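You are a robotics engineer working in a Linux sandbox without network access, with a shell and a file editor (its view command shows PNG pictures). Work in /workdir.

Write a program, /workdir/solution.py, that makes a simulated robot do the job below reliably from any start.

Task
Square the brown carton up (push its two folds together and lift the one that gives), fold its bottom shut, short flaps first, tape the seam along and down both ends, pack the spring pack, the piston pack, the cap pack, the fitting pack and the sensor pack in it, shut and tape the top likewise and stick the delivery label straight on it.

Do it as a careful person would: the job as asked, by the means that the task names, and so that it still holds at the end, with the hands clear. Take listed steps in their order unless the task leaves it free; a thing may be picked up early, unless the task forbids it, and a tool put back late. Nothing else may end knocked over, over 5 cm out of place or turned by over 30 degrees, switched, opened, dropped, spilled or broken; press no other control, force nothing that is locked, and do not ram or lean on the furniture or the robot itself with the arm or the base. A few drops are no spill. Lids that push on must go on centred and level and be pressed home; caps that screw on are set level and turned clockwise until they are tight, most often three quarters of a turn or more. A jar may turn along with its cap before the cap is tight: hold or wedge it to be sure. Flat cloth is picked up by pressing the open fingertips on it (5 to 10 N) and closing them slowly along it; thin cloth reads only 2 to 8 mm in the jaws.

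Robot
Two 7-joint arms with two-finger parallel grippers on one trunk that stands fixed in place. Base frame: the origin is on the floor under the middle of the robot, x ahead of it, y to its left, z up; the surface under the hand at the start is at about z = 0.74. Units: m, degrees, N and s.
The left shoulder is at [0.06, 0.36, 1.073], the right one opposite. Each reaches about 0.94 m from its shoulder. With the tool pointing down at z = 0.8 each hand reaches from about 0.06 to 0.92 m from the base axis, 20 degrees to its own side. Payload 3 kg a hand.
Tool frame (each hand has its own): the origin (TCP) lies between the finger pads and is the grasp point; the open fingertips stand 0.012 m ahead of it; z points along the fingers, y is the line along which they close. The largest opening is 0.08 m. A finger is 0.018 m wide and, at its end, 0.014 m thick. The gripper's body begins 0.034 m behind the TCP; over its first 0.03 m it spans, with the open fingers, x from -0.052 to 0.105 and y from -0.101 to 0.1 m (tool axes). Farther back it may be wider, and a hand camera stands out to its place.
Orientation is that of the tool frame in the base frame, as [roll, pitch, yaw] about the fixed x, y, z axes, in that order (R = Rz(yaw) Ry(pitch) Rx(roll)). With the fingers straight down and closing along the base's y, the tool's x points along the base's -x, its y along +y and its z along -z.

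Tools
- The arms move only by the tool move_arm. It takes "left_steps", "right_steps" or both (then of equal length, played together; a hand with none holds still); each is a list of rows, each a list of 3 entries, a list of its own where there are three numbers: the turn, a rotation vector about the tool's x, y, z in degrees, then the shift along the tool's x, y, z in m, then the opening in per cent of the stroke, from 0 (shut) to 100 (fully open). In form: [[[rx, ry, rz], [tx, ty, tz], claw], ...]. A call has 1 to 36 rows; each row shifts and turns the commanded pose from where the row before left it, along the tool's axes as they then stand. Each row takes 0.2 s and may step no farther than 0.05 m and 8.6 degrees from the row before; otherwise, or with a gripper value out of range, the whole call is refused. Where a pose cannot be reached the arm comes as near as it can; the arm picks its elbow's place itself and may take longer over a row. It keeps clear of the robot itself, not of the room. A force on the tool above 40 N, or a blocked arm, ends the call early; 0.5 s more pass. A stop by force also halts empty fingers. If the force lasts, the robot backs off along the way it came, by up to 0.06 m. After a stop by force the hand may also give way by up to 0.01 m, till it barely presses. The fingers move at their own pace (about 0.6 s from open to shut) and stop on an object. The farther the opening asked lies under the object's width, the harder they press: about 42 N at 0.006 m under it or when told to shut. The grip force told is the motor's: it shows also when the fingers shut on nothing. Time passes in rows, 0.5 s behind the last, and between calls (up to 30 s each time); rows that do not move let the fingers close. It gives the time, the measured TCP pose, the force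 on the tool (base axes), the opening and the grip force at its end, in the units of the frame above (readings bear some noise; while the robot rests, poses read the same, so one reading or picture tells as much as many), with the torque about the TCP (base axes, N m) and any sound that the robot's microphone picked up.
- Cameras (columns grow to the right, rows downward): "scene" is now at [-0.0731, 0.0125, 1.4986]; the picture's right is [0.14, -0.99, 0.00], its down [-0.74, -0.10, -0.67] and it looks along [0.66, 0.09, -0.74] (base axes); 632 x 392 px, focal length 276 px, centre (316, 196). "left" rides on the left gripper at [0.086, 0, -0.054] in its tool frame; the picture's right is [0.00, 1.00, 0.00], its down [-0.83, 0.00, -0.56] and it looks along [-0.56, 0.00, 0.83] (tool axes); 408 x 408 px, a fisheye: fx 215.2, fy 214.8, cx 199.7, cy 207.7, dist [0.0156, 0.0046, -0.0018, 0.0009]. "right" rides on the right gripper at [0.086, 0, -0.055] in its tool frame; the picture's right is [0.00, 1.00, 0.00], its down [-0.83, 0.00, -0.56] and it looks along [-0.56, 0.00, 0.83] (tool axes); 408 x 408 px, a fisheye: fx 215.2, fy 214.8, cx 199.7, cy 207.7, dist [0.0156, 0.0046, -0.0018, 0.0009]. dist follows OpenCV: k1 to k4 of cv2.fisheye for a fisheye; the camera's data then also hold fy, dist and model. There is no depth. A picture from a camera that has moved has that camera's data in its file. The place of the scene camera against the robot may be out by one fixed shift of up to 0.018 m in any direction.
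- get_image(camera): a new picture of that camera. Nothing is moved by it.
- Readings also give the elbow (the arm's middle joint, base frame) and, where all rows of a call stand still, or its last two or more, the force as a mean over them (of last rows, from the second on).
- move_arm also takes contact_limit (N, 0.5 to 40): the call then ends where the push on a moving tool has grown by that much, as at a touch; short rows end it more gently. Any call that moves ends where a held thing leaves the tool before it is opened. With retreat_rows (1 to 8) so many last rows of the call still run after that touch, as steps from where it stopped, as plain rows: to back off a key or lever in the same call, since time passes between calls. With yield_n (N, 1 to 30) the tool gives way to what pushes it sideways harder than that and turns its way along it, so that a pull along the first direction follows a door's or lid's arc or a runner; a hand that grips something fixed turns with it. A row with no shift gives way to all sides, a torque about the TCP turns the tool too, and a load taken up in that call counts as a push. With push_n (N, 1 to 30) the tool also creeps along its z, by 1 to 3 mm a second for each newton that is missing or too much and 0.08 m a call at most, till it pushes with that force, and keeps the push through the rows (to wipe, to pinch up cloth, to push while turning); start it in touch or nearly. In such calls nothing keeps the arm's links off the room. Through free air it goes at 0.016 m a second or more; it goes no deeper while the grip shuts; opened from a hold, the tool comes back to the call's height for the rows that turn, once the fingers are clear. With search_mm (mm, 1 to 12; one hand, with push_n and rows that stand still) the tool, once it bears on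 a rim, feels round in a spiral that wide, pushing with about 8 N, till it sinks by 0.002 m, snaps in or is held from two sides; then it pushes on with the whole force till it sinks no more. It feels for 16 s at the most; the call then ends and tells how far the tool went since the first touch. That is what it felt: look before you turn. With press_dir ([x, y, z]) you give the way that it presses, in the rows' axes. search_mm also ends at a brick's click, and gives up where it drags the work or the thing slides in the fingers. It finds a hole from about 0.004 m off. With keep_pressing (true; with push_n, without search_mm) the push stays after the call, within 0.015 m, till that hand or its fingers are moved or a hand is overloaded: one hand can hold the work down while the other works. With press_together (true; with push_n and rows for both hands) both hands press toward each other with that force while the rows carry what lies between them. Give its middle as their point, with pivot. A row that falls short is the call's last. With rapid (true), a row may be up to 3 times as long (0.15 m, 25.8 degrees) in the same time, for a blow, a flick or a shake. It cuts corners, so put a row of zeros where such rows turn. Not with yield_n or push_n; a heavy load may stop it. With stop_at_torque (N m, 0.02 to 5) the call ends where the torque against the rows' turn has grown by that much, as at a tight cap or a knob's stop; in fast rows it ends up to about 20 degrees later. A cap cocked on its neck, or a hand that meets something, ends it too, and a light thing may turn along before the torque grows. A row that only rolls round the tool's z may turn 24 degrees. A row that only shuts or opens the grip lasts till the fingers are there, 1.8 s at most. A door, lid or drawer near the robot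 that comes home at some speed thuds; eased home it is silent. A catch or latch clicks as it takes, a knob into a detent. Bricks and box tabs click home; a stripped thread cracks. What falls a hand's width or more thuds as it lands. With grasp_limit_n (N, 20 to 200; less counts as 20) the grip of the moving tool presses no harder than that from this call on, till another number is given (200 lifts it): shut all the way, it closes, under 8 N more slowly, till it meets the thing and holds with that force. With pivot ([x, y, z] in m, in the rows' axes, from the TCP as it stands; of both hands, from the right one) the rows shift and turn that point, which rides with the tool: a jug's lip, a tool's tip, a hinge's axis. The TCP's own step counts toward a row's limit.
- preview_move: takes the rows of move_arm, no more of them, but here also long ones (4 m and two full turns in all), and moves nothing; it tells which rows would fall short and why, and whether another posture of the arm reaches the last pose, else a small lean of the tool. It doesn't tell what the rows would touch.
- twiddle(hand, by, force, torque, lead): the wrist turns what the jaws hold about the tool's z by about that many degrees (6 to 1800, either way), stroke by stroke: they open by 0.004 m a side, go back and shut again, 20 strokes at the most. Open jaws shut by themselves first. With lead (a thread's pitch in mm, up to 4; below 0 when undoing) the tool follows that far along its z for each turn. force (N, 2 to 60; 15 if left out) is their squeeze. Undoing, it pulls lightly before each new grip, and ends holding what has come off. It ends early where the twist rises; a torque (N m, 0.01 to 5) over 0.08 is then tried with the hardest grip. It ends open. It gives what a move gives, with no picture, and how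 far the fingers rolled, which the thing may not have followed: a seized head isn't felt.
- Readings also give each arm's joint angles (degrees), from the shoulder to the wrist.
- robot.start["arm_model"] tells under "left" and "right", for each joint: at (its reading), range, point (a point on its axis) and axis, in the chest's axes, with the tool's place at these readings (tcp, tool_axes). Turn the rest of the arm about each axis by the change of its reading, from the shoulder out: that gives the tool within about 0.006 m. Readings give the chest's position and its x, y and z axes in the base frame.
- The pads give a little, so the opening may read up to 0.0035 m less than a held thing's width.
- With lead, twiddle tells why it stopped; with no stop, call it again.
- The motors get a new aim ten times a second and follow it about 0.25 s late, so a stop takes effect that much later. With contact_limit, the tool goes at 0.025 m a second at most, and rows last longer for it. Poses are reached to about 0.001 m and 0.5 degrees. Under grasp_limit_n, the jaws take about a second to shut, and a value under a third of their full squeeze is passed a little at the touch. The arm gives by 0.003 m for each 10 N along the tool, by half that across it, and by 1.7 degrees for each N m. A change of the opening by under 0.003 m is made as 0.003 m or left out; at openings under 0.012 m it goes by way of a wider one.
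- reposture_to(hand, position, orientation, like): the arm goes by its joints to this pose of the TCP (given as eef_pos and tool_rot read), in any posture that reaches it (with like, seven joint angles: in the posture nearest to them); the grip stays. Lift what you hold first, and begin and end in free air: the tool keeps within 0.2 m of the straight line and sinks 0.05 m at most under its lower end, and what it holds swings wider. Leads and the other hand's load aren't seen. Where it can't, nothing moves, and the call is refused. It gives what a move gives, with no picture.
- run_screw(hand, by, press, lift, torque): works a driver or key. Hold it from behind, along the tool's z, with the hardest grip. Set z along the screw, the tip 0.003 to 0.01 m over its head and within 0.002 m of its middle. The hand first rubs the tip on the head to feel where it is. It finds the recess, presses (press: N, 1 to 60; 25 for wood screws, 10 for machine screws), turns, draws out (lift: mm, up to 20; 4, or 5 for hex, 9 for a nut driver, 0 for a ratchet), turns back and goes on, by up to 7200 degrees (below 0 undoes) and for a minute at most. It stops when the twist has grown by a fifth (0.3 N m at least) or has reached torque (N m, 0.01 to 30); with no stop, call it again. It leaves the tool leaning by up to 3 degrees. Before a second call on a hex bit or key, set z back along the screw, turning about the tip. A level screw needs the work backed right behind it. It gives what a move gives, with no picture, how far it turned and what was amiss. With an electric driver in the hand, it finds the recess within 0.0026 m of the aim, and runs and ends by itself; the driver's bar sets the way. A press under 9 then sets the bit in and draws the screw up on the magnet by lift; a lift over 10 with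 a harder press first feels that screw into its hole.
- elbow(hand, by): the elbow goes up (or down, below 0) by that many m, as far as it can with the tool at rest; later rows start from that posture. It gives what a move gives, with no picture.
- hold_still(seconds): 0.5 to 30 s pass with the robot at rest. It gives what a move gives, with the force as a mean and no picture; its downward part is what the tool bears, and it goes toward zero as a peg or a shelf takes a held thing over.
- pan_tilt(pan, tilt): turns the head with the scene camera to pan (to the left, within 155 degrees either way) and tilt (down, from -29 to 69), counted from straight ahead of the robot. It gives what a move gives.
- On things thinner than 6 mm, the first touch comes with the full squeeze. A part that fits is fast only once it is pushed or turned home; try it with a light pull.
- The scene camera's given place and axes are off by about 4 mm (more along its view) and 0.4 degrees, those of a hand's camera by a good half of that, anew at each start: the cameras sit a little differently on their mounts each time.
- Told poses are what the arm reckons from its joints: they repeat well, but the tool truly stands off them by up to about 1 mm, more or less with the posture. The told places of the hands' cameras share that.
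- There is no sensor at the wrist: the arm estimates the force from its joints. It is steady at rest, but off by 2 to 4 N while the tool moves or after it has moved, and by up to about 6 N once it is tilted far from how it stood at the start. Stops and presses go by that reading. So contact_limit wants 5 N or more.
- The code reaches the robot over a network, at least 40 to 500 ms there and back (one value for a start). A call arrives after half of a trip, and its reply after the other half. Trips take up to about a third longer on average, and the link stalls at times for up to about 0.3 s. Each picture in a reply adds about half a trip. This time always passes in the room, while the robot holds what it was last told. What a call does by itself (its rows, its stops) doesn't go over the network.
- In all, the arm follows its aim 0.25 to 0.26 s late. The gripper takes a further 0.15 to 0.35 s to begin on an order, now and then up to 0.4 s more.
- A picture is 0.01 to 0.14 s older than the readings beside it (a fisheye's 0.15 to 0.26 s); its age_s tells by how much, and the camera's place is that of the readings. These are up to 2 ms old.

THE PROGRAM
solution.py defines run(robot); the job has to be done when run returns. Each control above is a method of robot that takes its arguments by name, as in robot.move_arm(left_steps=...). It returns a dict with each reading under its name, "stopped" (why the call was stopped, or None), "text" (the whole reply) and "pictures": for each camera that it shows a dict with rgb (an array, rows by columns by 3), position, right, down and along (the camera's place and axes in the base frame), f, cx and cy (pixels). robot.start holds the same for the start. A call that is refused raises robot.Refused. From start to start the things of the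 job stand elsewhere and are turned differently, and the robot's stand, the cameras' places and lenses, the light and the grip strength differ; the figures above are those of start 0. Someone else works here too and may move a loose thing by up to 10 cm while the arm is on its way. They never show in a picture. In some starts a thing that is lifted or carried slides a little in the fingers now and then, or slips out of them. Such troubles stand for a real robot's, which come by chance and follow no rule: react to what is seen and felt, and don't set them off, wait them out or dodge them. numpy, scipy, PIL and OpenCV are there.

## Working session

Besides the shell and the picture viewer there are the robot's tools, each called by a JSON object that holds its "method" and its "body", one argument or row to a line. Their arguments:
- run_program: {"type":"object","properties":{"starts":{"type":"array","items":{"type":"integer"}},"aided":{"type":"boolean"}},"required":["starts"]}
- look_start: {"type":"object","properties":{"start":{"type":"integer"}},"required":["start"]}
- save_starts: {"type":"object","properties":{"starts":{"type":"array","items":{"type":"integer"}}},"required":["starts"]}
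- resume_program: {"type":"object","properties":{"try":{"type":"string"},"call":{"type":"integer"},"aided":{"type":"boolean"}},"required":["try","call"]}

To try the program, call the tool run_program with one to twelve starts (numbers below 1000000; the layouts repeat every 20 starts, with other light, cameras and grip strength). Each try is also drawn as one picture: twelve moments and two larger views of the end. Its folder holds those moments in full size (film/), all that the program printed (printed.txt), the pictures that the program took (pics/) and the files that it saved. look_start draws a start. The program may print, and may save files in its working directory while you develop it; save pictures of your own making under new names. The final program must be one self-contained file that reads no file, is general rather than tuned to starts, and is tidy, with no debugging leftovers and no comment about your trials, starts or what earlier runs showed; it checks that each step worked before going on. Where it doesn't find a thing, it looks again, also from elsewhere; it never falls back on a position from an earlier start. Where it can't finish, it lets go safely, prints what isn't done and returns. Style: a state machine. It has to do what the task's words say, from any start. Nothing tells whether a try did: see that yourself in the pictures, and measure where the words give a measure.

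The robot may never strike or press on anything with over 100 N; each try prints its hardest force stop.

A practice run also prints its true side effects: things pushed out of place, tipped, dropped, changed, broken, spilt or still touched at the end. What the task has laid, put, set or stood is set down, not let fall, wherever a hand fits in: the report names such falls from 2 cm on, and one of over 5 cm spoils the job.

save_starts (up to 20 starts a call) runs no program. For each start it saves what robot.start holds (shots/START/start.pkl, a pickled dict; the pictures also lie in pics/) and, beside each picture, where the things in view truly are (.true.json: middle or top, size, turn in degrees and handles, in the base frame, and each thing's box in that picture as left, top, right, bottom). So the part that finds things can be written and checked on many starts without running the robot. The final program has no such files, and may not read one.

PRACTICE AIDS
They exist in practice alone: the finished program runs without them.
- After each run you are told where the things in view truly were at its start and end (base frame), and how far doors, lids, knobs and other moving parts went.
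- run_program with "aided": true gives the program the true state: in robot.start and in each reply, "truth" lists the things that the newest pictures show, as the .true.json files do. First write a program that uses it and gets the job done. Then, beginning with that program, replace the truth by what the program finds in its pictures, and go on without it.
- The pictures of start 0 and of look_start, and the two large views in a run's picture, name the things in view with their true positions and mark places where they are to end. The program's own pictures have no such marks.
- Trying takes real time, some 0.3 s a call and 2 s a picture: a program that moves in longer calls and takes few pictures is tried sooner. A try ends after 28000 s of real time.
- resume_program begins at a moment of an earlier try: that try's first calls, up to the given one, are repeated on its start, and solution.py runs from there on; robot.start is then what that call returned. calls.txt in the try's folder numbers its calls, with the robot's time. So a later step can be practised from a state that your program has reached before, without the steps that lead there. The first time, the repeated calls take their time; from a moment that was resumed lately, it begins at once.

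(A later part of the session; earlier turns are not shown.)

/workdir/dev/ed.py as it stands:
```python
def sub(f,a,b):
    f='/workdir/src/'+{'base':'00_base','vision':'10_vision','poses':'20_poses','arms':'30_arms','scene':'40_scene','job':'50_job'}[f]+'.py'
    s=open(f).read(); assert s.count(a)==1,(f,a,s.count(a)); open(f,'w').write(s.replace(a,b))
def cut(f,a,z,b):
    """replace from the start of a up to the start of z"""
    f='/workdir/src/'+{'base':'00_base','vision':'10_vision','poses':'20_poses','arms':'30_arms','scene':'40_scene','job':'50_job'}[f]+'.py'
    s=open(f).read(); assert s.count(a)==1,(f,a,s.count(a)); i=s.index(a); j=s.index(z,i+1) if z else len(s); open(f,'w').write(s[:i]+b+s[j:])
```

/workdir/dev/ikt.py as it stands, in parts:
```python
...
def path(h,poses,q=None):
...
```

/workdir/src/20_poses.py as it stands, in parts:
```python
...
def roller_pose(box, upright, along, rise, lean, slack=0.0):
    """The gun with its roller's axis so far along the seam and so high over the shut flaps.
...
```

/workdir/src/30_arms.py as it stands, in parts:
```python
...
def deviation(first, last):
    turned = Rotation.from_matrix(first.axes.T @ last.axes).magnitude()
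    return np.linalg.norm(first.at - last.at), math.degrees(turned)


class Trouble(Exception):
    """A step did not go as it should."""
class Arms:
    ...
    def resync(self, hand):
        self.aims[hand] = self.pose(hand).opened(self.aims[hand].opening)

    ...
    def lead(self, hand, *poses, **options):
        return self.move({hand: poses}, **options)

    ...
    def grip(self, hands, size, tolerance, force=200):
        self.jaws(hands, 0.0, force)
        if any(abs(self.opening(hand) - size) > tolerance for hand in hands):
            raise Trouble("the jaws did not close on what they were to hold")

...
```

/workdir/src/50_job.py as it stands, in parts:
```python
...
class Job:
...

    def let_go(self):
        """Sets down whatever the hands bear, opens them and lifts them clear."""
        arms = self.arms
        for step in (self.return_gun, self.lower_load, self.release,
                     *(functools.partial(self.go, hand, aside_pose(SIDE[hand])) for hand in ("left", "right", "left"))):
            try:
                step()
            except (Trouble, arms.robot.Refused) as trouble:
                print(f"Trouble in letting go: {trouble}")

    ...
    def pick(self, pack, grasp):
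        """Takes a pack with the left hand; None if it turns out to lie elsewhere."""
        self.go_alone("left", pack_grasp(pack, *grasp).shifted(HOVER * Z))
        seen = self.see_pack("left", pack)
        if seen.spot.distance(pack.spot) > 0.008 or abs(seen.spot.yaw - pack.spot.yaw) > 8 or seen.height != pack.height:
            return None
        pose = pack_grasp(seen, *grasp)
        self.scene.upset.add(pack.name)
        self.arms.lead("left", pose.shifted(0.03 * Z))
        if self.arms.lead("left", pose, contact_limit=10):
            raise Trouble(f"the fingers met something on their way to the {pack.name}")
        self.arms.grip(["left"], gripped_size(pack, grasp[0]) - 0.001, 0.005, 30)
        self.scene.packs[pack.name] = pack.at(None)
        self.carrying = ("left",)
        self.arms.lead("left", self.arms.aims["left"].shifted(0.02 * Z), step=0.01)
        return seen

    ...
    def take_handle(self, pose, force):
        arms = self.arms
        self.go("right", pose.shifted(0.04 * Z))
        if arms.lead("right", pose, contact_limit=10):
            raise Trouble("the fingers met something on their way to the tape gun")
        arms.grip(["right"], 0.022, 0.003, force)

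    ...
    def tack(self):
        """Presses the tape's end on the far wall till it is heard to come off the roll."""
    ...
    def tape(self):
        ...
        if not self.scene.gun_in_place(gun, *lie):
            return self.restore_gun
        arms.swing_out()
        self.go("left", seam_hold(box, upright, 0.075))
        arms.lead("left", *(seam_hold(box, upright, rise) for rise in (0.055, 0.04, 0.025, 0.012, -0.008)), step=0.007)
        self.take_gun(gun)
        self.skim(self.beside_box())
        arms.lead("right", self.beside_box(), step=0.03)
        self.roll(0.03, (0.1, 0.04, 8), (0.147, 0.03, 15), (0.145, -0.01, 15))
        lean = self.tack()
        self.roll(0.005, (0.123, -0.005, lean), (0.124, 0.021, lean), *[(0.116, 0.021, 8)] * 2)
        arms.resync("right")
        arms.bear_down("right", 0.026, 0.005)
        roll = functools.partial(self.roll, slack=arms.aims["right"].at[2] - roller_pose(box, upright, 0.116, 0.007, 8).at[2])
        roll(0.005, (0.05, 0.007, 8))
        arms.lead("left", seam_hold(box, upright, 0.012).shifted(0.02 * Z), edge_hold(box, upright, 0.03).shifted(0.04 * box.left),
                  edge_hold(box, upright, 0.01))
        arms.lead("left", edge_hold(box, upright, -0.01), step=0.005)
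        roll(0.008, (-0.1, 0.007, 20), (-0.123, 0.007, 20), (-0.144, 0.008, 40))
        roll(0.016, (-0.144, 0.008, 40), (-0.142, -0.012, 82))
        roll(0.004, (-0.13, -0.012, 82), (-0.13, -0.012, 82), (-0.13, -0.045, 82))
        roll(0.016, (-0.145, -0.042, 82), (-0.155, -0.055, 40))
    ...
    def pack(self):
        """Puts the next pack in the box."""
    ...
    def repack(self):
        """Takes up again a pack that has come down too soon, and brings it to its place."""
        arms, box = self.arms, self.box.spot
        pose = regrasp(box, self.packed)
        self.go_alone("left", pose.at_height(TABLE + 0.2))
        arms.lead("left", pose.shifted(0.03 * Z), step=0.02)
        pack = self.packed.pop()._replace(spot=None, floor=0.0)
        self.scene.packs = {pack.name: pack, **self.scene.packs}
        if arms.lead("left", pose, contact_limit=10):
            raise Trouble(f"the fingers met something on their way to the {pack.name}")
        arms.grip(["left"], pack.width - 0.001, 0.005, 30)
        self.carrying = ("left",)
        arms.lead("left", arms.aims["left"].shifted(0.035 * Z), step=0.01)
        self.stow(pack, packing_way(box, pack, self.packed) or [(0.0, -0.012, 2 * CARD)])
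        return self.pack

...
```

```bash
cd /workdir && ls runs | tail -14 && cat lg && cat dev/ends.py && for s in 98 96 92; do d=$(ls -d runs/081*_start$s 2>/dev/null || ls -d runs/081*$s); echo $d; grep -n "rip\|snap" $d/log.txt | cut -c1-220 | head -20; done
```

```text
080_start64
080_start88
081_start103
081_start108
081_start121
081_start82
081_start85
081_start86
081_start87
081_start92
081_start94
081_start96
081_start98
081_start99
#!/usr/bin/env python3
"""./lg RUN [from [to]] : condensed log"""
import sys,re,glob
d=sorted(glob.glob(f'/workdir/runs/{sys.argv[1]}'))or sorted(glob.glob(f'/workdir/runs/{sys.argv[1]}*'))
a=int(sys.argv[2]) if len(sys.argv)>2 else 0; b=int(sys.argv[3]) if len(sys.argv)>3 else 9999
for r in d:
  print('#',r); n=0
  for l in open(r+'/log.txt'):
    l=re.sub(r'\{["\'](left|right) joints allow.*?(\}|$)','',l.rstrip()); l=re.sub(r"\{'(taken|stops so).*?\}",'',l)
    m=re.match(r'(\d+) ',l)
    if m: n=int(m[1])
    if not a<=n<=b: continue
    if m and ('get_image' in l or 'look:' in l):
        t=re.findall(r'\S+=\S+',l); t=[x for x in t if not re.search('_[BT]=-?0$|inside|leaflet|feeder',x)]
        if t: print('    ',' '.join(t)[:200])
        continue
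    l=re.sub(r'\S*(inside|leaflet)=\S+','',l); l=re.sub(r'\S+_[BT]=-?0\b','',l)
    l=re.sub(r' (\w+>)+(\w+>\w+:)',r' \2',l); l=l.replace('; the commanded pose is now the measured one','').replace('the force on the tool changed by as much as was asked; the commanded pose now l','touch').replace('stopped in ','')
    print(re.sub(r'  +',' ',l)[:260])
"""ends.py RUN... : rectified near wall, seam, far wall for every tape check of the runs -> /tmp/m.jpg"""
exec(open('/workdir/dev/vl.py').read())
import re,os
rows=[]
for run in sys.argv[1:]:
    run=os.path.basename(glob.glob(f'/workdir/runs/{run}*')[0]); L=open(f'/workdir/runs/{run}/log.txt').read().split('\n'); box=None; pics=[]
    for l in L:
        m=re.match(r'\s+SEE carton \((\d+),(-?\d+)\)y(-?[\d.]+)',l)
        if m: box=Spot(int(m[1])/1e3,int(m[2])/1e3,float(m[3]))
        if 'get_image' in l and 'look:' in l: pics.append(int(l.split()[0]))
        if 'SEE tape' in l:
            vs=load(run,*pics[-2:]); up=vs[0].eye[2]<1.06; top=HINGE[up]+CARD; end=LENGTH/2+CARD
            def patch(v,f,h,w):
                a,b=np.meshgrid(np.arange(h)/1500,np.arange(w)/1500,indexing='ij'); p=v.project(f(a[...,None],b[...,None])).astype(np.float32)
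                im=cv2.remap(v.picture['rgb'],p,None,cv2.INTER_CUBIC).astype(float); im=np.clip(im*120/np.median(im[...,0]),0,255).astype(np.uint8); return im
            near=patch(vs[0],lambda a,b:box.point(-end,.05,top+.005)-a*Z-b*box.left,165,150)
            far=patch(vs[1],lambda a,b:box.point(end,-.05,top+.005)-a*Z+b*box.left,165,150)
            seam=patch(vs[0],lambda a,b:box.point(-.13,.055,top)-a*box.left+b*box.along,165,390)
            for im in (near,far):
                for k in range(0,101,10): im[int((k+5)*1.5),:6+6*(k%50==0)]=255
            im=np.hstack([near,seam,far]); cv2.putText(im,f'{run} {pics[-1]} '+l.split('tape')[1],(155,14),0,.45,(255,255,255)); rows.append(im)
if len(rows)%2: rows.append(0*rows[0])
cv2.imwrite('/tmp/m.jpg',np.vstack([np.hstack(rows[i:i+2]) for i in range(0,len(rows),2)])[...,::-1])
runs/081_start98
25:14 34s  make_room>restage>pick>grip>jaws:1846 L(547,115,770) o43.8/28N spring=(547,114,756)y-105
41:27 52s  make_room>restage>pick>grip>jaws:1846 L(752,77,773) o49.5/28N 
135:100 175s  grip>jaws:1910 L(483,-142,895)F(-4,-2,-0) o3.3/28N 
148:111 200s  grip>jaws:1937 L(652,-101,982) o3.3/28N R(539,-258,982) o3.3/28N C=(572,-257,871)y0t90
227:177 360s  take_gun>take_handle>grip>jaws:2134 R(658,-497,768) o22.0/28N 
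235:185 377s  tack>roll:2138 R(718,-152,1068)F(6,3,-3) miss3/2 o22.2/28N {'heard': 'rip'} red_tape_gun=(742,-144,1035)y22t90
236:186 381s  roll:2139 R(715,-152,1131)F(0,2,-4) miss2/1 o22.0/28N {'heard': 'rip'} red_tape_gun=(737,-145,1096)y22t90
240:190 386s  bear_down:2141 R(715,-152,1118)F(0,-0,4) miss3/0 o22.0/28N {'heard': 'rip'} 
242:192 391s  roll:2143 R(655,-174,1117)F(2,1,8) miss5/1 o22.0/28N {'heard': 'rip, rip'} red_tape_gun=(677,-168,1083)y21t90
245:195 405s  roll:2147 R(400,-269,1098)F(0,-0,-5) o22.0/28N {'heard': 'rip, rip, rip, rip'} red_tape_gun=(434,-258,1077)y20t90
248:198 413s  roll:2149 R(316,-301,941)F(-6,-0,-2) miss2/1 o22.0/28N {'heard': 'rip, rip, rip'} C=(633,-273,871)y22t90 red_tape_gun=(354,-288,952)y20t90
250:200 418s  :2152 R(420,-412,1029)F(-0,2,-5) o22.0/28N {'heard': 'snap'} red_tape_gun=(456,-400,1011)y20t90
301:244 528s  grip>jaws:1937 L(622,-97,904) o3.3/29N R(556,-259,902) o3.3/28N C=(592,-260,792)y179t90
321:260 556s  pick>grip>jaws:2231 L(540,151,769) o44.0/27N 
340:276 586s  pick>grip>jaws:2231 L(556,338,767) o49.5/28N 
359:291 616s  pick>grip>jaws:2231 L(567,228,779) o44.7/28N 
380:307 648s  pick>grip>jaws:2231 L(661,127,767) o41.8/28N fitting=(660,127,755)y5
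400:324 685s  pick>grip>jaws:2231 L(821,70,774)F(-1,0,4) o39.6/28N sensor=(820,70,758)y2
483:392 837s  take_gun>take_handle>grip>jaws:2134 R(661,-498,768) o22.0/28N 
489:398 850s  tack>roll:2138 R(704,-158,984)F(5,3,-4) miss3/2 o22.2/27N {'heard': 'rip'} red_tape_gun=(731,-149,954)y20t90
runs/081_start96
25:14 38s  make_room>restage>pick>grip>jaws:1846 L(592,24,769) o43.8/26N spring=(589,23,756)y2
41:27 60s  make_room>restage>pick>grip>jaws:1846 L(709,142,767) o49.7/26N 
57:40 83s  make_room>restage>pick>grip>jaws:1846 L(724,32,773) o39.7/26N 
86:63 129s  make_room>restage>pick>grip>jaws:1846 L(781,-95,767) o54.8/26N fitting=(780,-98,755)y-116
144:108 223s  grip>jaws:1910 L(484,-244,897) o3.4/26N C=(588,-189,743)y-88t1
156:118 245s  grip>jaws:1937 L(662,-97,983) o3.4/26N R(546,-261,981) o3.2/26N C=(575,-259,873)y0t90 C_front_B=-3 C_back_B=-4
234:183 405s  take_gun>take_handle>grip>jaws:2134 R(660,-596,768)F(1,0,4) o22.0/26N red_tape_gun=(693,-576,769)y5
242:191 423s  tack>roll:2138 R(716,-150,1063)F(6,2,-7) miss2/2 o22.4/26N {'heard': 'rip'} red_tape_gun=(741,-143,1032)y20t90
243:192 427s  roll:2139 R(713,-150,1128)F(2,1,-6) o22.0/26N {'heard': 'rip'} red_tape_gun=(735,-143,1094)y20t90
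246:195 431s  bear_down:2141 R(713,-150,1117) o21.8/26N {'heard': 'rip'} red_tape_gun=(735,-143,1083)y20t90
248:197 435s  roll:2143 R(655,-174,1116)F(2,3,10) miss4/1 o21.8/26N {'heard': 'rip, rip'} red_tape_gun=(677,-168,1083)y21t90
251:200 450s  roll:2147 R(401,-272,1097)F(0,0,-6) o21.8/26N {'heard': 'rip, rip, rip, rip'} red_tape_gun=(434,-261,1077)y21t90
254:203 458s  roll:2149 R(317,-304,939)F(-5,-2,-6) o22.0/26N {'heard': 'rip, rip'} C=(630,-273,871)y22t90 red_tape_gun=(354,-292,950)y21t90
256:205 463s  :2152 R(423,-414,1027)F(2,1,-6) o22.0/26N {'heard': 'snap'} red_tape_gun=(458,-403,1010)y21t90
307:249 574s  grip>jaws:1937 L(630,-97,903) o3.4/26N R(569,-264,903) o3.2/27N C_back_T=-1
327:265 604s  pick>grip>jaws:2231 L(601,69,769) o44.0/26N 
346:281 637s  pick>grip>jaws:2231 L(699,129,766) o49.7/26N 
366:297 675s  pick>grip>jaws:2231 L(621,262,779) o44.8/26N 
386:312 702s  pick>grip>jaws:2231 L(541,149,767) o41.8/25N 
404:327 727s  pick>grip>jaws:2231 L(621,172,773) o39.5/26N 
runs/081_start92
25:14 33s  make_room>restage>pick>grip>jaws:1846 L(614,85,767) o49.7/26N 
41:27 53s  make_room>restage>pick>grip>jaws:1846 L(535,122,767) o54.7/26N 
109:80 152s  grip>jaws:1910 L(594,-126,894)F(-1,3,3) o3.1/43N 
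121:90 173s  grip>jaws:1937 L(645,-104,982) o3.1/43N R(528,-259,983) o3.1/43N 
213:166 340s  take_gun>take_handle>grip>jaws:2134 R(505,-498,767) o21.8/44N 
221:174 357s  tack>roll:2138 R(720,-154,1064)F(8,3,-5) miss3/2 o21.8/44N {'heard': 'rip'} red_tape_gun=(744,-147,1029)y20t90
222:175 361s  roll:2139 R(716,-154,1128)F(-0,-0,-4) o21.8/44N {'heard': 'rip, rip'} red_tape_gun=(738,-148,1091)y17t90
227:180 369s  roll:2143 R(656,-177,1120)F(3,0,14) miss5/1 o21.8/43N {'heard': 'rip, rip'} red_tape_gun=(678,-171,1083)y21t90 C_front_B=90
230:183 382s  roll:2147 R(400,-273,1098)F(-0,1,-4) o21.8/43N {'heard': 'rip, rip, rip, rip'} red_tape_gun=(435,-262,1075)y21t90
233:186 390s  roll:2149 R(314,-305,938)F(-8,-4,-4) miss2/1 o21.8/43N {'heard': 'rip, rip, rip'} C=(632,-271,871)y23t90 C_inside=()y23 red_tape_gun=(355,-292,949)y21t90
235:188 395s  :2152 R(420,-415,1028)F(2,-0,-4) o21.8/43N {'heard': 'snap'} red_tape_gun=(458,-403,1008)y21t90
286:232 502s  grip>jaws:1937 L(610,-99,903) o3.1/43N R(548,-262,904) o2.9/43N 
306:248 530s  pick>grip>jaws:2231 L(415,119,769) o43.9/27N 
324:263 559s  pick>grip>jaws:2231 L(820,152,767) o49.7/25N 
344:279 594s  pick>grip>jaws:2231 L(468,220,779) o44.9/28N 
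364:294 624s  pick>grip>jaws:2231 L(518,110,766) o41.8/26N 
382:309 656s  pick>grip>jaws:2231 L(446,306,773) o39.6/26N 
464:376 802s  take_gun>take_handle>grip>jaws:2134 R(508,-495,767) o21.8/43N red_tape_gun=(546,-474,769)y5
470:382 815s  tack>roll:2138 R(704,-159,985)F(6,2,-3) miss3/2 o21.8/43N {'heard': 'rip'} red_tape_gun=(732,-150,953)y20t90
471:383 819s  roll:2139 R(716,-154,1052)F(-1,-0,-4) o21.8/43N {'heard': 'rip, rip'} red_tape_gun=(738,-147,1014)y22t90
```

```bash
cd /workdir && python3 dev/ends.py 081_start98 081_start96 081_start92 081_start99 && ./lg 081_start98 183 187 && ./lg 081_start98 396 400; ./lg 081_start96 189 192; grep -n "tack>roll" runs/081_start96/log.txt | cut -c1-200
```

```text
# /workdir/runs/081_start98
183 374s tack>roll:2138 R(703,-157,1065)F(8,4,-4) miss3/2 o22.2/28N red_tape_gun=(730,-149,1036)y21t90
184 375s tack>roll:2138 R(734,-146,1066)F(0,-0,-4) o22.0/28N red_tape_gun=(756,-139,1033)y23t90
185 377s tack>roll:2138 R(718,-152,1068)F(6,3,-3) miss3/2 o22.2/28N {'heard': 'rip'} red_tape_gun=(742,-144,1035)y22t90
186 381s roll:2139 R(715,-152,1131)F(0,2,-4) miss2/1 o22.0/28N {'heard': 'rip'} red_tape_gun=(737,-145,1096)y22t90
187 382s bear_down:2141 R(715,-153,1126)F(-0,2,-5) o22.0/29N red_tape_gun=(736,-146,1092)y22t90
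# /workdir/runs/081_start98
396 847s roll:2137 R(723,-150,1019)F(0,1,-4) o22.0/28N red_tape_gun=(748,-142,988)y20t90
397 848s tack>roll:2138 R(720,-151,983)F(0,2,-5) o22.0/28N red_tape_gun=(745,-143,952)y20t90
398 850s tack>roll:2138 R(704,-158,984)F(5,3,-4) miss3/2 o22.2/27N {'heard': 'rip'} red_tape_gun=(731,-149,954)y20t90
399 855s roll:2139 R(717,-152,1049) o22.0/28N {'heard': 'rip'} red_tape_gun=(738,-146,1015)y19t90
400 856s bear_down:2141 R(717,-152,1046)F(0,-0,-5) o22.0/28N red_tape_gun=(738,-146,1011)y19t90
# /workdir/runs/081_start96
189 420s tack>roll:2138 R(701,-156,1062)F(7,2,-6) miss2/2 o22.6/25N red_tape_gun=(728,-147,1034)y21t90
190 421s tack>roll:2138 R(732,-144,1064)F(2,0,-7) o22.0/26N red_tape_gun=(755,-136,1031)y20t90
191 423s tack>roll:2138 R(716,-150,1063)F(6,2,-7) miss2/2 o22.4/26N {'heard': 'rip'} red_tape_gun=(741,-143,1032)y20t90
192 427s roll:2139 R(713,-150,1128)F(2,1,-6) o22.0/26N {'heard': 'rip'} red_tape_gun=(735,-143,1094)y20t90
239:188 418s  tack>roll:2138 R(717,-149,1060)F(1,-1,-8) miss3/0 o21.8/26N red_tape_gun=(742,-141,1031)y21t90
240:189 420s  tack>roll:2138 R(701,-156,1062)F(7,2,-6) miss2/2 o22.6/25N red_tape_gun=(728,-147,1034)y21t90
241:190 421s  tack>roll:2138 R(732,-144,1064)F(2,0,-7) o22.0/26N red_tape_gun=(755,-136,1031)y20t90
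242:191 423s  tack>roll:2138 R(716,-150,1063)F(6,2,-7) miss2/2 o22.4/26N {'heard': 'rip'} red_tape_gun=(741,-143,1032)y20t90
491:399 885s  tack>roll:2138 R(719,-151,986)F(2,-2,-6) o21.8/26N red_tape_gun=(744,-143,955)y22t90
492:400 887s  tack>roll:2138 R(702,-158,986)F(5,2,-7) miss3/2 o22.4/26N {'heard': 'rip'} red_tape_gun=(729,-149,956)y22t90
```

View /tmp/m.jpg

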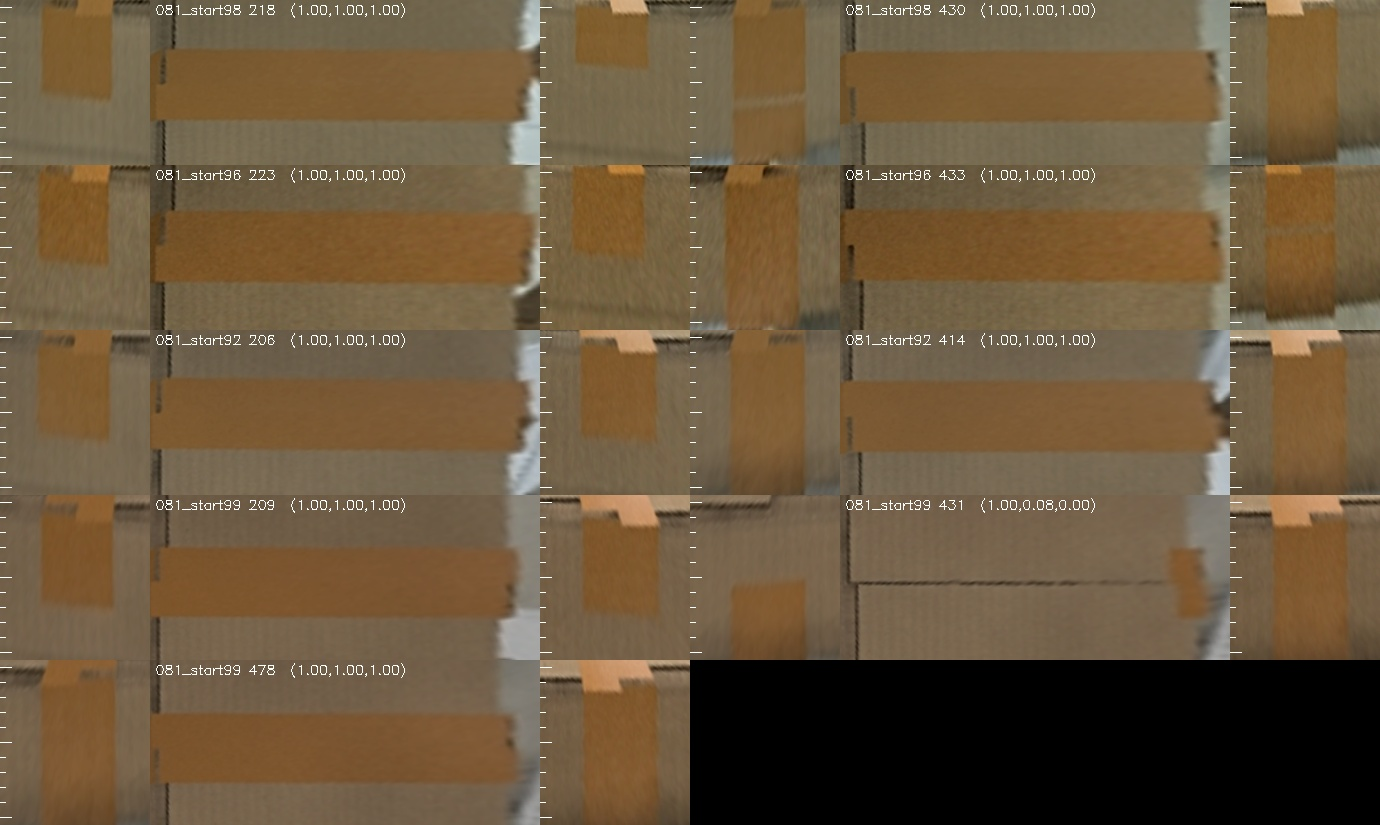

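```bash
cd /workdir && python3 - <<'E'
import sys; sys.path.insert(0,'dev')
from ed import *
sub('job','''        if self.arms.lead("left", pose, contact_limit=10):
            raise Trouble(f"the fingers met something on their way to the {pack.name}")
        self.arms.grip(["left"], gripped_size''','''        self.feel_way("left", pose, pack.name)
        self.arms.grip(["left"], gripped_size''')
sub('job','''        if arms.lead("left", pose, contact_limit=10):
            raise Trouble(f"the fingers met something on their way to the {pack.name}")
''','''        self.feel_way("left", pose, pack.name)
''')
sub('job','''        if arms.lead("right", pose, contact_limit=10):
            raise Trouble("the fingers met something on their way to the tape gun")
''','''        self.feel_way("right", pose, "tape gun")
''')
sub('job','''    def let_go(self):
''','''    def feel_way(self, hand, pose, name):
        """Goes the last stretch to a grasp gently."""
        if self.arms.lead(hand, pose, contact_limit=10) and deviation(self.arms.aims[hand], pose)[0] > 0.004:
            raise Trouble(f"the fingers met something on their way to the {name}")

    def let_go(self):
''')
sub('job','''(0.145, -0.01, 15))
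        lean = self.tack()''','''(0.145, -0.01, 15))
        arms.resync("right")
        lean = self.tack()''')
sub('job','(0.116, 0.021, 8)','(0.113, 0.021, 8)')
sub('job','roller_pose(box, upright, 0.116, 0.007, 8)','roller_pose(box, upright, 0.113, 0.007, 8)')
E
cat src/00_base.py
```

```text
"""Erects a carton, tapes its bottom, packs it, tapes its top and labels it.

The job is a state machine (class Job). Each state looks with the hand cameras,
acts, checks the result and names the next state. Units: m, degrees, N.
"""
import collections
import copy
import functools
import itertools
import math
from typing import NamedTuple

import cv2
import numpy as np
from scipy.spatial.transform import Rotation

# ---------------------------------------------------------------- geometry

X, Y, Z = np.eye(3)
HANDS = ("left", "right")
SIDE = {"left": 1, "right": -1}


def vec(*numbers):
    return np.array(numbers, float)


def unit(v):
    return v / np.linalg.norm(v)


def sin(degrees):
    return math.sin(math.radians(degrees))


def cos(degrees):
    return math.cos(math.radians(degrees))


def wrap(degrees, period=360):
    return (degrees + period / 2) % period - period / 2


def heading(yaw):
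    return vec(cos(yaw), sin(yaw), 0)


def turn(axis, degrees):
    return Rotation.from_rotvec(axis * degrees, degrees=True).as_matrix()


def aim(fingers, camera):
    """Tool axes with the fingers along one direction and the camera toward another."""
    z = unit(fingers)
    x = unit(camera - z * (camera @ z))
    return np.column_stack([x, np.cross(z, x), z])


def leaning(toward, degrees):
    """The direction straight down, leant toward a level direction."""
    return -Z * cos(degrees) + toward * sin(degrees)


def sweep(first, last, step):
    """Evenly spaced values after the first, up to and including the last."""
    return np.linspace(first, last, 1 + max(1, math.ceil(abs(last - first) / step)))[1:]


class Pose(NamedTuple):
    """Where a tool is to be; an opening of None leaves the jaws as they are."""
    at: np.ndarray
    axes: np.ndarray
    opening: float = None

    def shifted(self, by):
        return self._replace(at=self.at + by)

    def backed(self, by):
        return self.shifted(-by * self.axes[:, 2])

    def at_height(self, z):
        return self.shifted((z - self.at[2]) * Z)

    def opened(self, opening):
        return self._replace(opening=opening)


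def placing(tool_point, at, axes, opening=None):
    """The pose that brings a point of the tool to a place."""
    return Pose(at - axes @ tool_point, axes, opening)


class Spot(NamedTuple):
    """Where a thing stands on the table and which way its long axis points."""
    x: float
    y: float
    yaw: float

    @property
    def along(self):
        return heading(self.yaw)

    @property
    def left(self):
        return heading(self.yaw + 90)

    def point(self, along=0.0, left=0.0, height=0.0):
        return vec(self.x, self.y, TABLE + height) + along * self.along + left * self.left

    def local(self, points):
        return (points - self.point()) @ np.column_stack([self.along, self.left, Z])

    def shifted(self, by):
        return Spot(self.x + by[0], self.y + by[1], self.yaw)

    def distance(self, other):
        return math.hypot(self.x - other.x, self.y - other.y)


class Block(NamedTuple):
    """An upright box, given by its ranges in the axes of a spot."""
    spot: Spot
    along: tuple
    left: tuple
    height: tuple

    def faces(self):
        corners = np.array([self.spot.point(*c) for c in itertools.product(self.along, self.left, self.height)])
        return corners[[[0, 1, 3, 2], [4, 5, 7, 6], [0, 1, 5, 4], [2, 3, 7, 6], [0, 2, 6, 4], [1, 3, 7, 5]]]

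    def rim(self, height=None):
        """Points all round the block's top."""
        top = self.faces()[5]
        points = np.vstack([np.linspace(a, b, 2 + int(np.linalg.norm(b - a) / 0.01))
                            for a, b in zip(top, np.roll(top, 1, 0))])
        return points if height is None else points * vec(1, 1, 0) + (TABLE + height) * Z

    def clearance(self, points):
        """Distance of the nearest point from the room that the block and its shadow take up."""
        low = vec(self.along[0], self.left[0], -1)
        high = vec(self.along[1], self.left[1], self.height[1])
        local = self.spot.local(points)
        return np.maximum(low - local, local - high).max(-1).min()

    def gap(self, other):
        """Distance between the footprints of two blocks; below zero, how far they overlap."""
        def apart(block, corners):
            low, high = np.transpose([block.along, block.left])
            local = block.spot.local(corners)[:, :2]
            return max(*(low - local.max(0)), *(local.min(0) - high))
        return max(apart(self, other.faces()[5]), apart(other, self.faces()[5]))


def span(size):
    return -size / 2, size / 2


# ------------------------------------------------- measures of the things

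TABLE = 0.74
CARD = 0.0035
LENGTH, WIDTH, WALL, FLAP = 0.24, 0.16, 0.101, 0.08
SLEEVE = WALL + 2 * FLAP
HINGE = {True: 0.1035, False: 0.182}    # upper long creases over the table: upright or bottom up
SHORT_DROP = 0.004                      # the short flaps' creases lie this much lower
FLAT, FLAT_SKEW = (0.401, SLEEVE, 0.008), 2
FEEDER = (0.118, 0.12, 0.075)
LABEL_PANEL, LABEL_WIDTH = 0.038, 0.076
FEEDER_EDGE = -0.033                    # the edge that the label overhangs, from the label's middle
LEAFLET_WIDTH = 0.43


class Pack(NamedTuple):
    """A pack's measures as it lies, its spot if that is known, and the height of what it lies on."""
    name: str
    length: float
    width: float
    height: float
    colour: tuple
    spot: Spot = None
    floor: float = 0.0

    @property
    def top(self):
        return self.floor + self.height

    def at(self, spot):
        return self._replace(spot=spot)

    def shifted(self, by):
        return self.at(self.spot.shifted(by))

    def block(self):
        return Block(self.spot, span(self.length), span(self.width), (self.floor, self.top))

    def ways_to_lie(self):
        a, b, c = sorted(self[1:4], reverse=True)
        return [Pack(self.name, *size, *self[4:]) for size in ((a, b, c), (a, c, b), (b, c, a))]


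# Colours are (warmth, greenness): log ratios of the channels, counted from the table's.
CARD_COLOUR, RED, WHITE = (0.335, 0.02), (0.75, -0.48), (-0.14, -0.02)
PACKS = (Pack("spring pack", 0.060, 0.045, 0.032, (1.2, 0.45)),
         Pack("piston pack", 0.070, 0.050, 0.030, (-0.85, -0.04)),
         Pack("cap pack", 0.090, 0.046, 0.042, WHITE),
         Pack("fitting pack", 0.055, 0.042, 0.030, (-0.45, 0.42)),
         Pack("sensor pack", 0.050, 0.040, 0.036, (1.2, -0.02)))


# Ranges in the tool's axes: body, cable block, camera and its bracket, flange, wrist.
HAND_PARTS = (((-0.019, 0.019), (-0.101, 0.101), (-0.1, -0.034)),
              ((-0.052, -0.028), (-0.017, 0.017), (-0.078, -0.042)),
              ((0.078, 0.107), (-0.014, 0.014), (-0.077, -0.047)),
              ((0.02, 0.08), (-0.008, 0.008), (-0.09, -0.07)),
              ((-0.04, 0.04), (-0.04, 0.04), (-0.16, -0.105)),
              ((-0.047, 0.047), (-0.047, 0.047), (-0.26, -0.16)))


def finger_parts(opening):
    return [part for s in (1, -1) for part in (
        ((-0.009, 0.009), (s * opening / 2, s * (opening / 2 + 0.014)), (-0.02, 0.0125)),
        ((-0.01, 0.01), (s * opening / 2, s * (opening / 2 + 0.026)), (-0.04, -0.012)))]


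def hand_faces(pose, parts):
    faces = np.vstack([Block(Spot(0, 0, 0), *part).faces() for part in parts]) - TABLE * Z
    return faces @ pose.axes.T + pose.at


def flat_block(spot):
    """The flat carton; its spot points from the bottom flaps to the top flaps."""
    return Block(spot, span(FLAT[1]), span(FLAT[0]), (0, FLAT[2]))


def feeder_block(label):
    """The feeder under a label, whose spot points from its free end to its far end."""
    return Block(label, (FEEDER_EDGE, FEEDER_EDGE + FEEDER[0]), span(FEEDER[1]), (0, FEEDER[2]))


def label_block(spot, height):
    return Block(spot, span(3 * LABEL_PANEL), span(LABEL_WIDTH), (height - 0.0005, height))


def held_label_faces(hand, across, out, twist):
    """The label as it droops from the jaws, when it has slid and turned in them by so much."""
    fold, half = 0.028 * Z, LABEL_WIDTH / 2 * X
    ends = (fold - LABEL_PANEL * Z, fold + 2 * LABEL_PANEL * vec(0, -sin(9), cos(9)))
    faces = np.array([[fold - half, fold + half, end + half, end - half] for end in ends])
    return (faces @ turn(Y, twist).T + vec(across, 0, out)) @ hand.axes.T + hand.at


def leaflet_blocks(foot):
    """The leaflet leans back from the middle of its foot; steps stand in for its slope."""
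    return [Block(foot, (0.37 * low, 0.2), span(LEAFLET_WIDTH), (0, low + 0.03)) for low in np.arange(0, 0.26, 0.03)]


def gun_blocks(spot):
    """Handle, roll and head of the lying tape gun; its spot points from handle to head."""
    return (Block(spot, (-0.1535, -0.022), (-0.027, -0.005), (0.014, 0.044)),
            Block(spot, (-0.016, 0.09), (-0.043, 0.063), (0, 0.058)),
            Block(spot, (0.09, 0.155), (-0.063, -0.015), (0, 0.058)))


def disc_faces(ring):
    """Fills a ring of twelve points."""
    return [[ring[i], ring[i + 1], ring[10 - i], ring[11 - i]] for i in range(5)]


def gun_faces(spot, side=1):
    """The gun's red parts, its handle and its roll's hub; flipped (side -1), its plate hides much of them."""
    if side > 0:
        ring = [spot.point(0.034 + 0.0355 * cos(a), 0.01 + 0.0355 * sin(a), 0.057) for a in range(0, 360, 30)]
        handle = gun_blocks(spot)[0].faces()
    else:
        ring = [spot.point(0.034 + 0.0355 * cos(a), -0.01 - 0.0355 * sin(a), 0.052) for a in np.linspace(20, 160, 12)]
        handle = Block(spot, (-0.1535, -0.045), (0.005, 0.027), (0.011, 0.041)).faces()
        handle[..., 2] += 0.07 * spot.local(handle)[..., 0]
    return np.vstack([handle, disc_faces(ring)])


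def edgewise_gun_faces(spot, side):
    """Handle and roll of the gun when it stands on its edge, its plate to the left (1) or right (-1)."""
    lying = Spot(0, 0, 0)
    low, high = ([lying.point(0.036 + 0.053 * cos(a), 0.01 + 0.053 * sin(a), height) for a in range(0, 360, 30)]
                 for height in (0.005, 0.053))
    rim = [[low[i - 1], low[i], high[i], high[i - 1]] for i in range(12)]
    faces = np.vstack([gun_blocks(lying)[0].faces(), rim, disc_faces(low), disc_faces(high)]) - lying.point(0, 0, 0.029)
    pitch, height = (6.7, 0.045) if side > 0 else (20.6, 0.049)
    return faces @ (turn(Z, spot.yaw) @ turn(Y, -pitch) @ turn(X, 90 * side)).T + spot.point(0, 0, height)


def lying_faces(spot, skew):
    """The open sleeve on its front wall, the side walls at the skew angle to it."""
    rise = -spot.left * WIDTH * cos(skew) + Z * (WIDTH * sin(skew) + CARD)
    low = [spot.point(0, s * (LENGTH / 2 + CARD), 0.001) for s in (1, -1)]
    corners = [low[0], low[1], low[1] + rise, low[0] + rise]
    half = spot.along * SLEEVE / 2
    return np.array([[a - half, a + half, b + half, b - half] for a, b in zip(corners, corners[1:] + corners[:1])])


class Standing(NamedTuple):
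    """The standing carton; flap angles count from vertical (0) inward to shut (90)."""
    spot: Spot
    upright: bool
    skew: float = 90.0
    left: float = 0.0
    right: float = 0.0
    near: float = 0.0
    far: float = 0.0

    def is_splayed(self):
        return max(self.left, self.right) < -25

    def faces(self):
        spot = self.spot
        across = (WIDTH / 2 + CARD) * (spot.along * cos(self.skew) + spot.left * sin(self.skew))
        half = (LENGTH / 2 + CARD) * spot.along
        corners = [spot.point() + a * half + b * across for a, b in ((-1, 1), (1, 1), (1, -1), (-1, -1))]
        faces = [corners] if self.upright else []
        for k, angle in enumerate((self.left, self.far, self.right, self.near)):
            a, b = corners[k], corners[(k + 1) % 4]
            edge = unit(b - a)
            crease = Z * (HINGE[self.upright] + CARD * max(0, sin(angle)) - SHORT_DROP * (k % 2))
            flap = FLAP * (Z * cos(angle) + vec(edge[1], -edge[0], 0) * sin(angle))
            first, last = a + crease + CARD * edge, b + crease - CARD * edge
            faces += [[a, b, b + crease, a + crease], [first, last, last + flap, first + flap]]
        return np.array(faces)


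def bounds(spot, faces):
    """The block, in the axes of a spot, that holds all the faces."""
    local = spot.local(faces.reshape(-1, 3))
    return Block(spot, *zip(local.min(0), local.max(0)))
```

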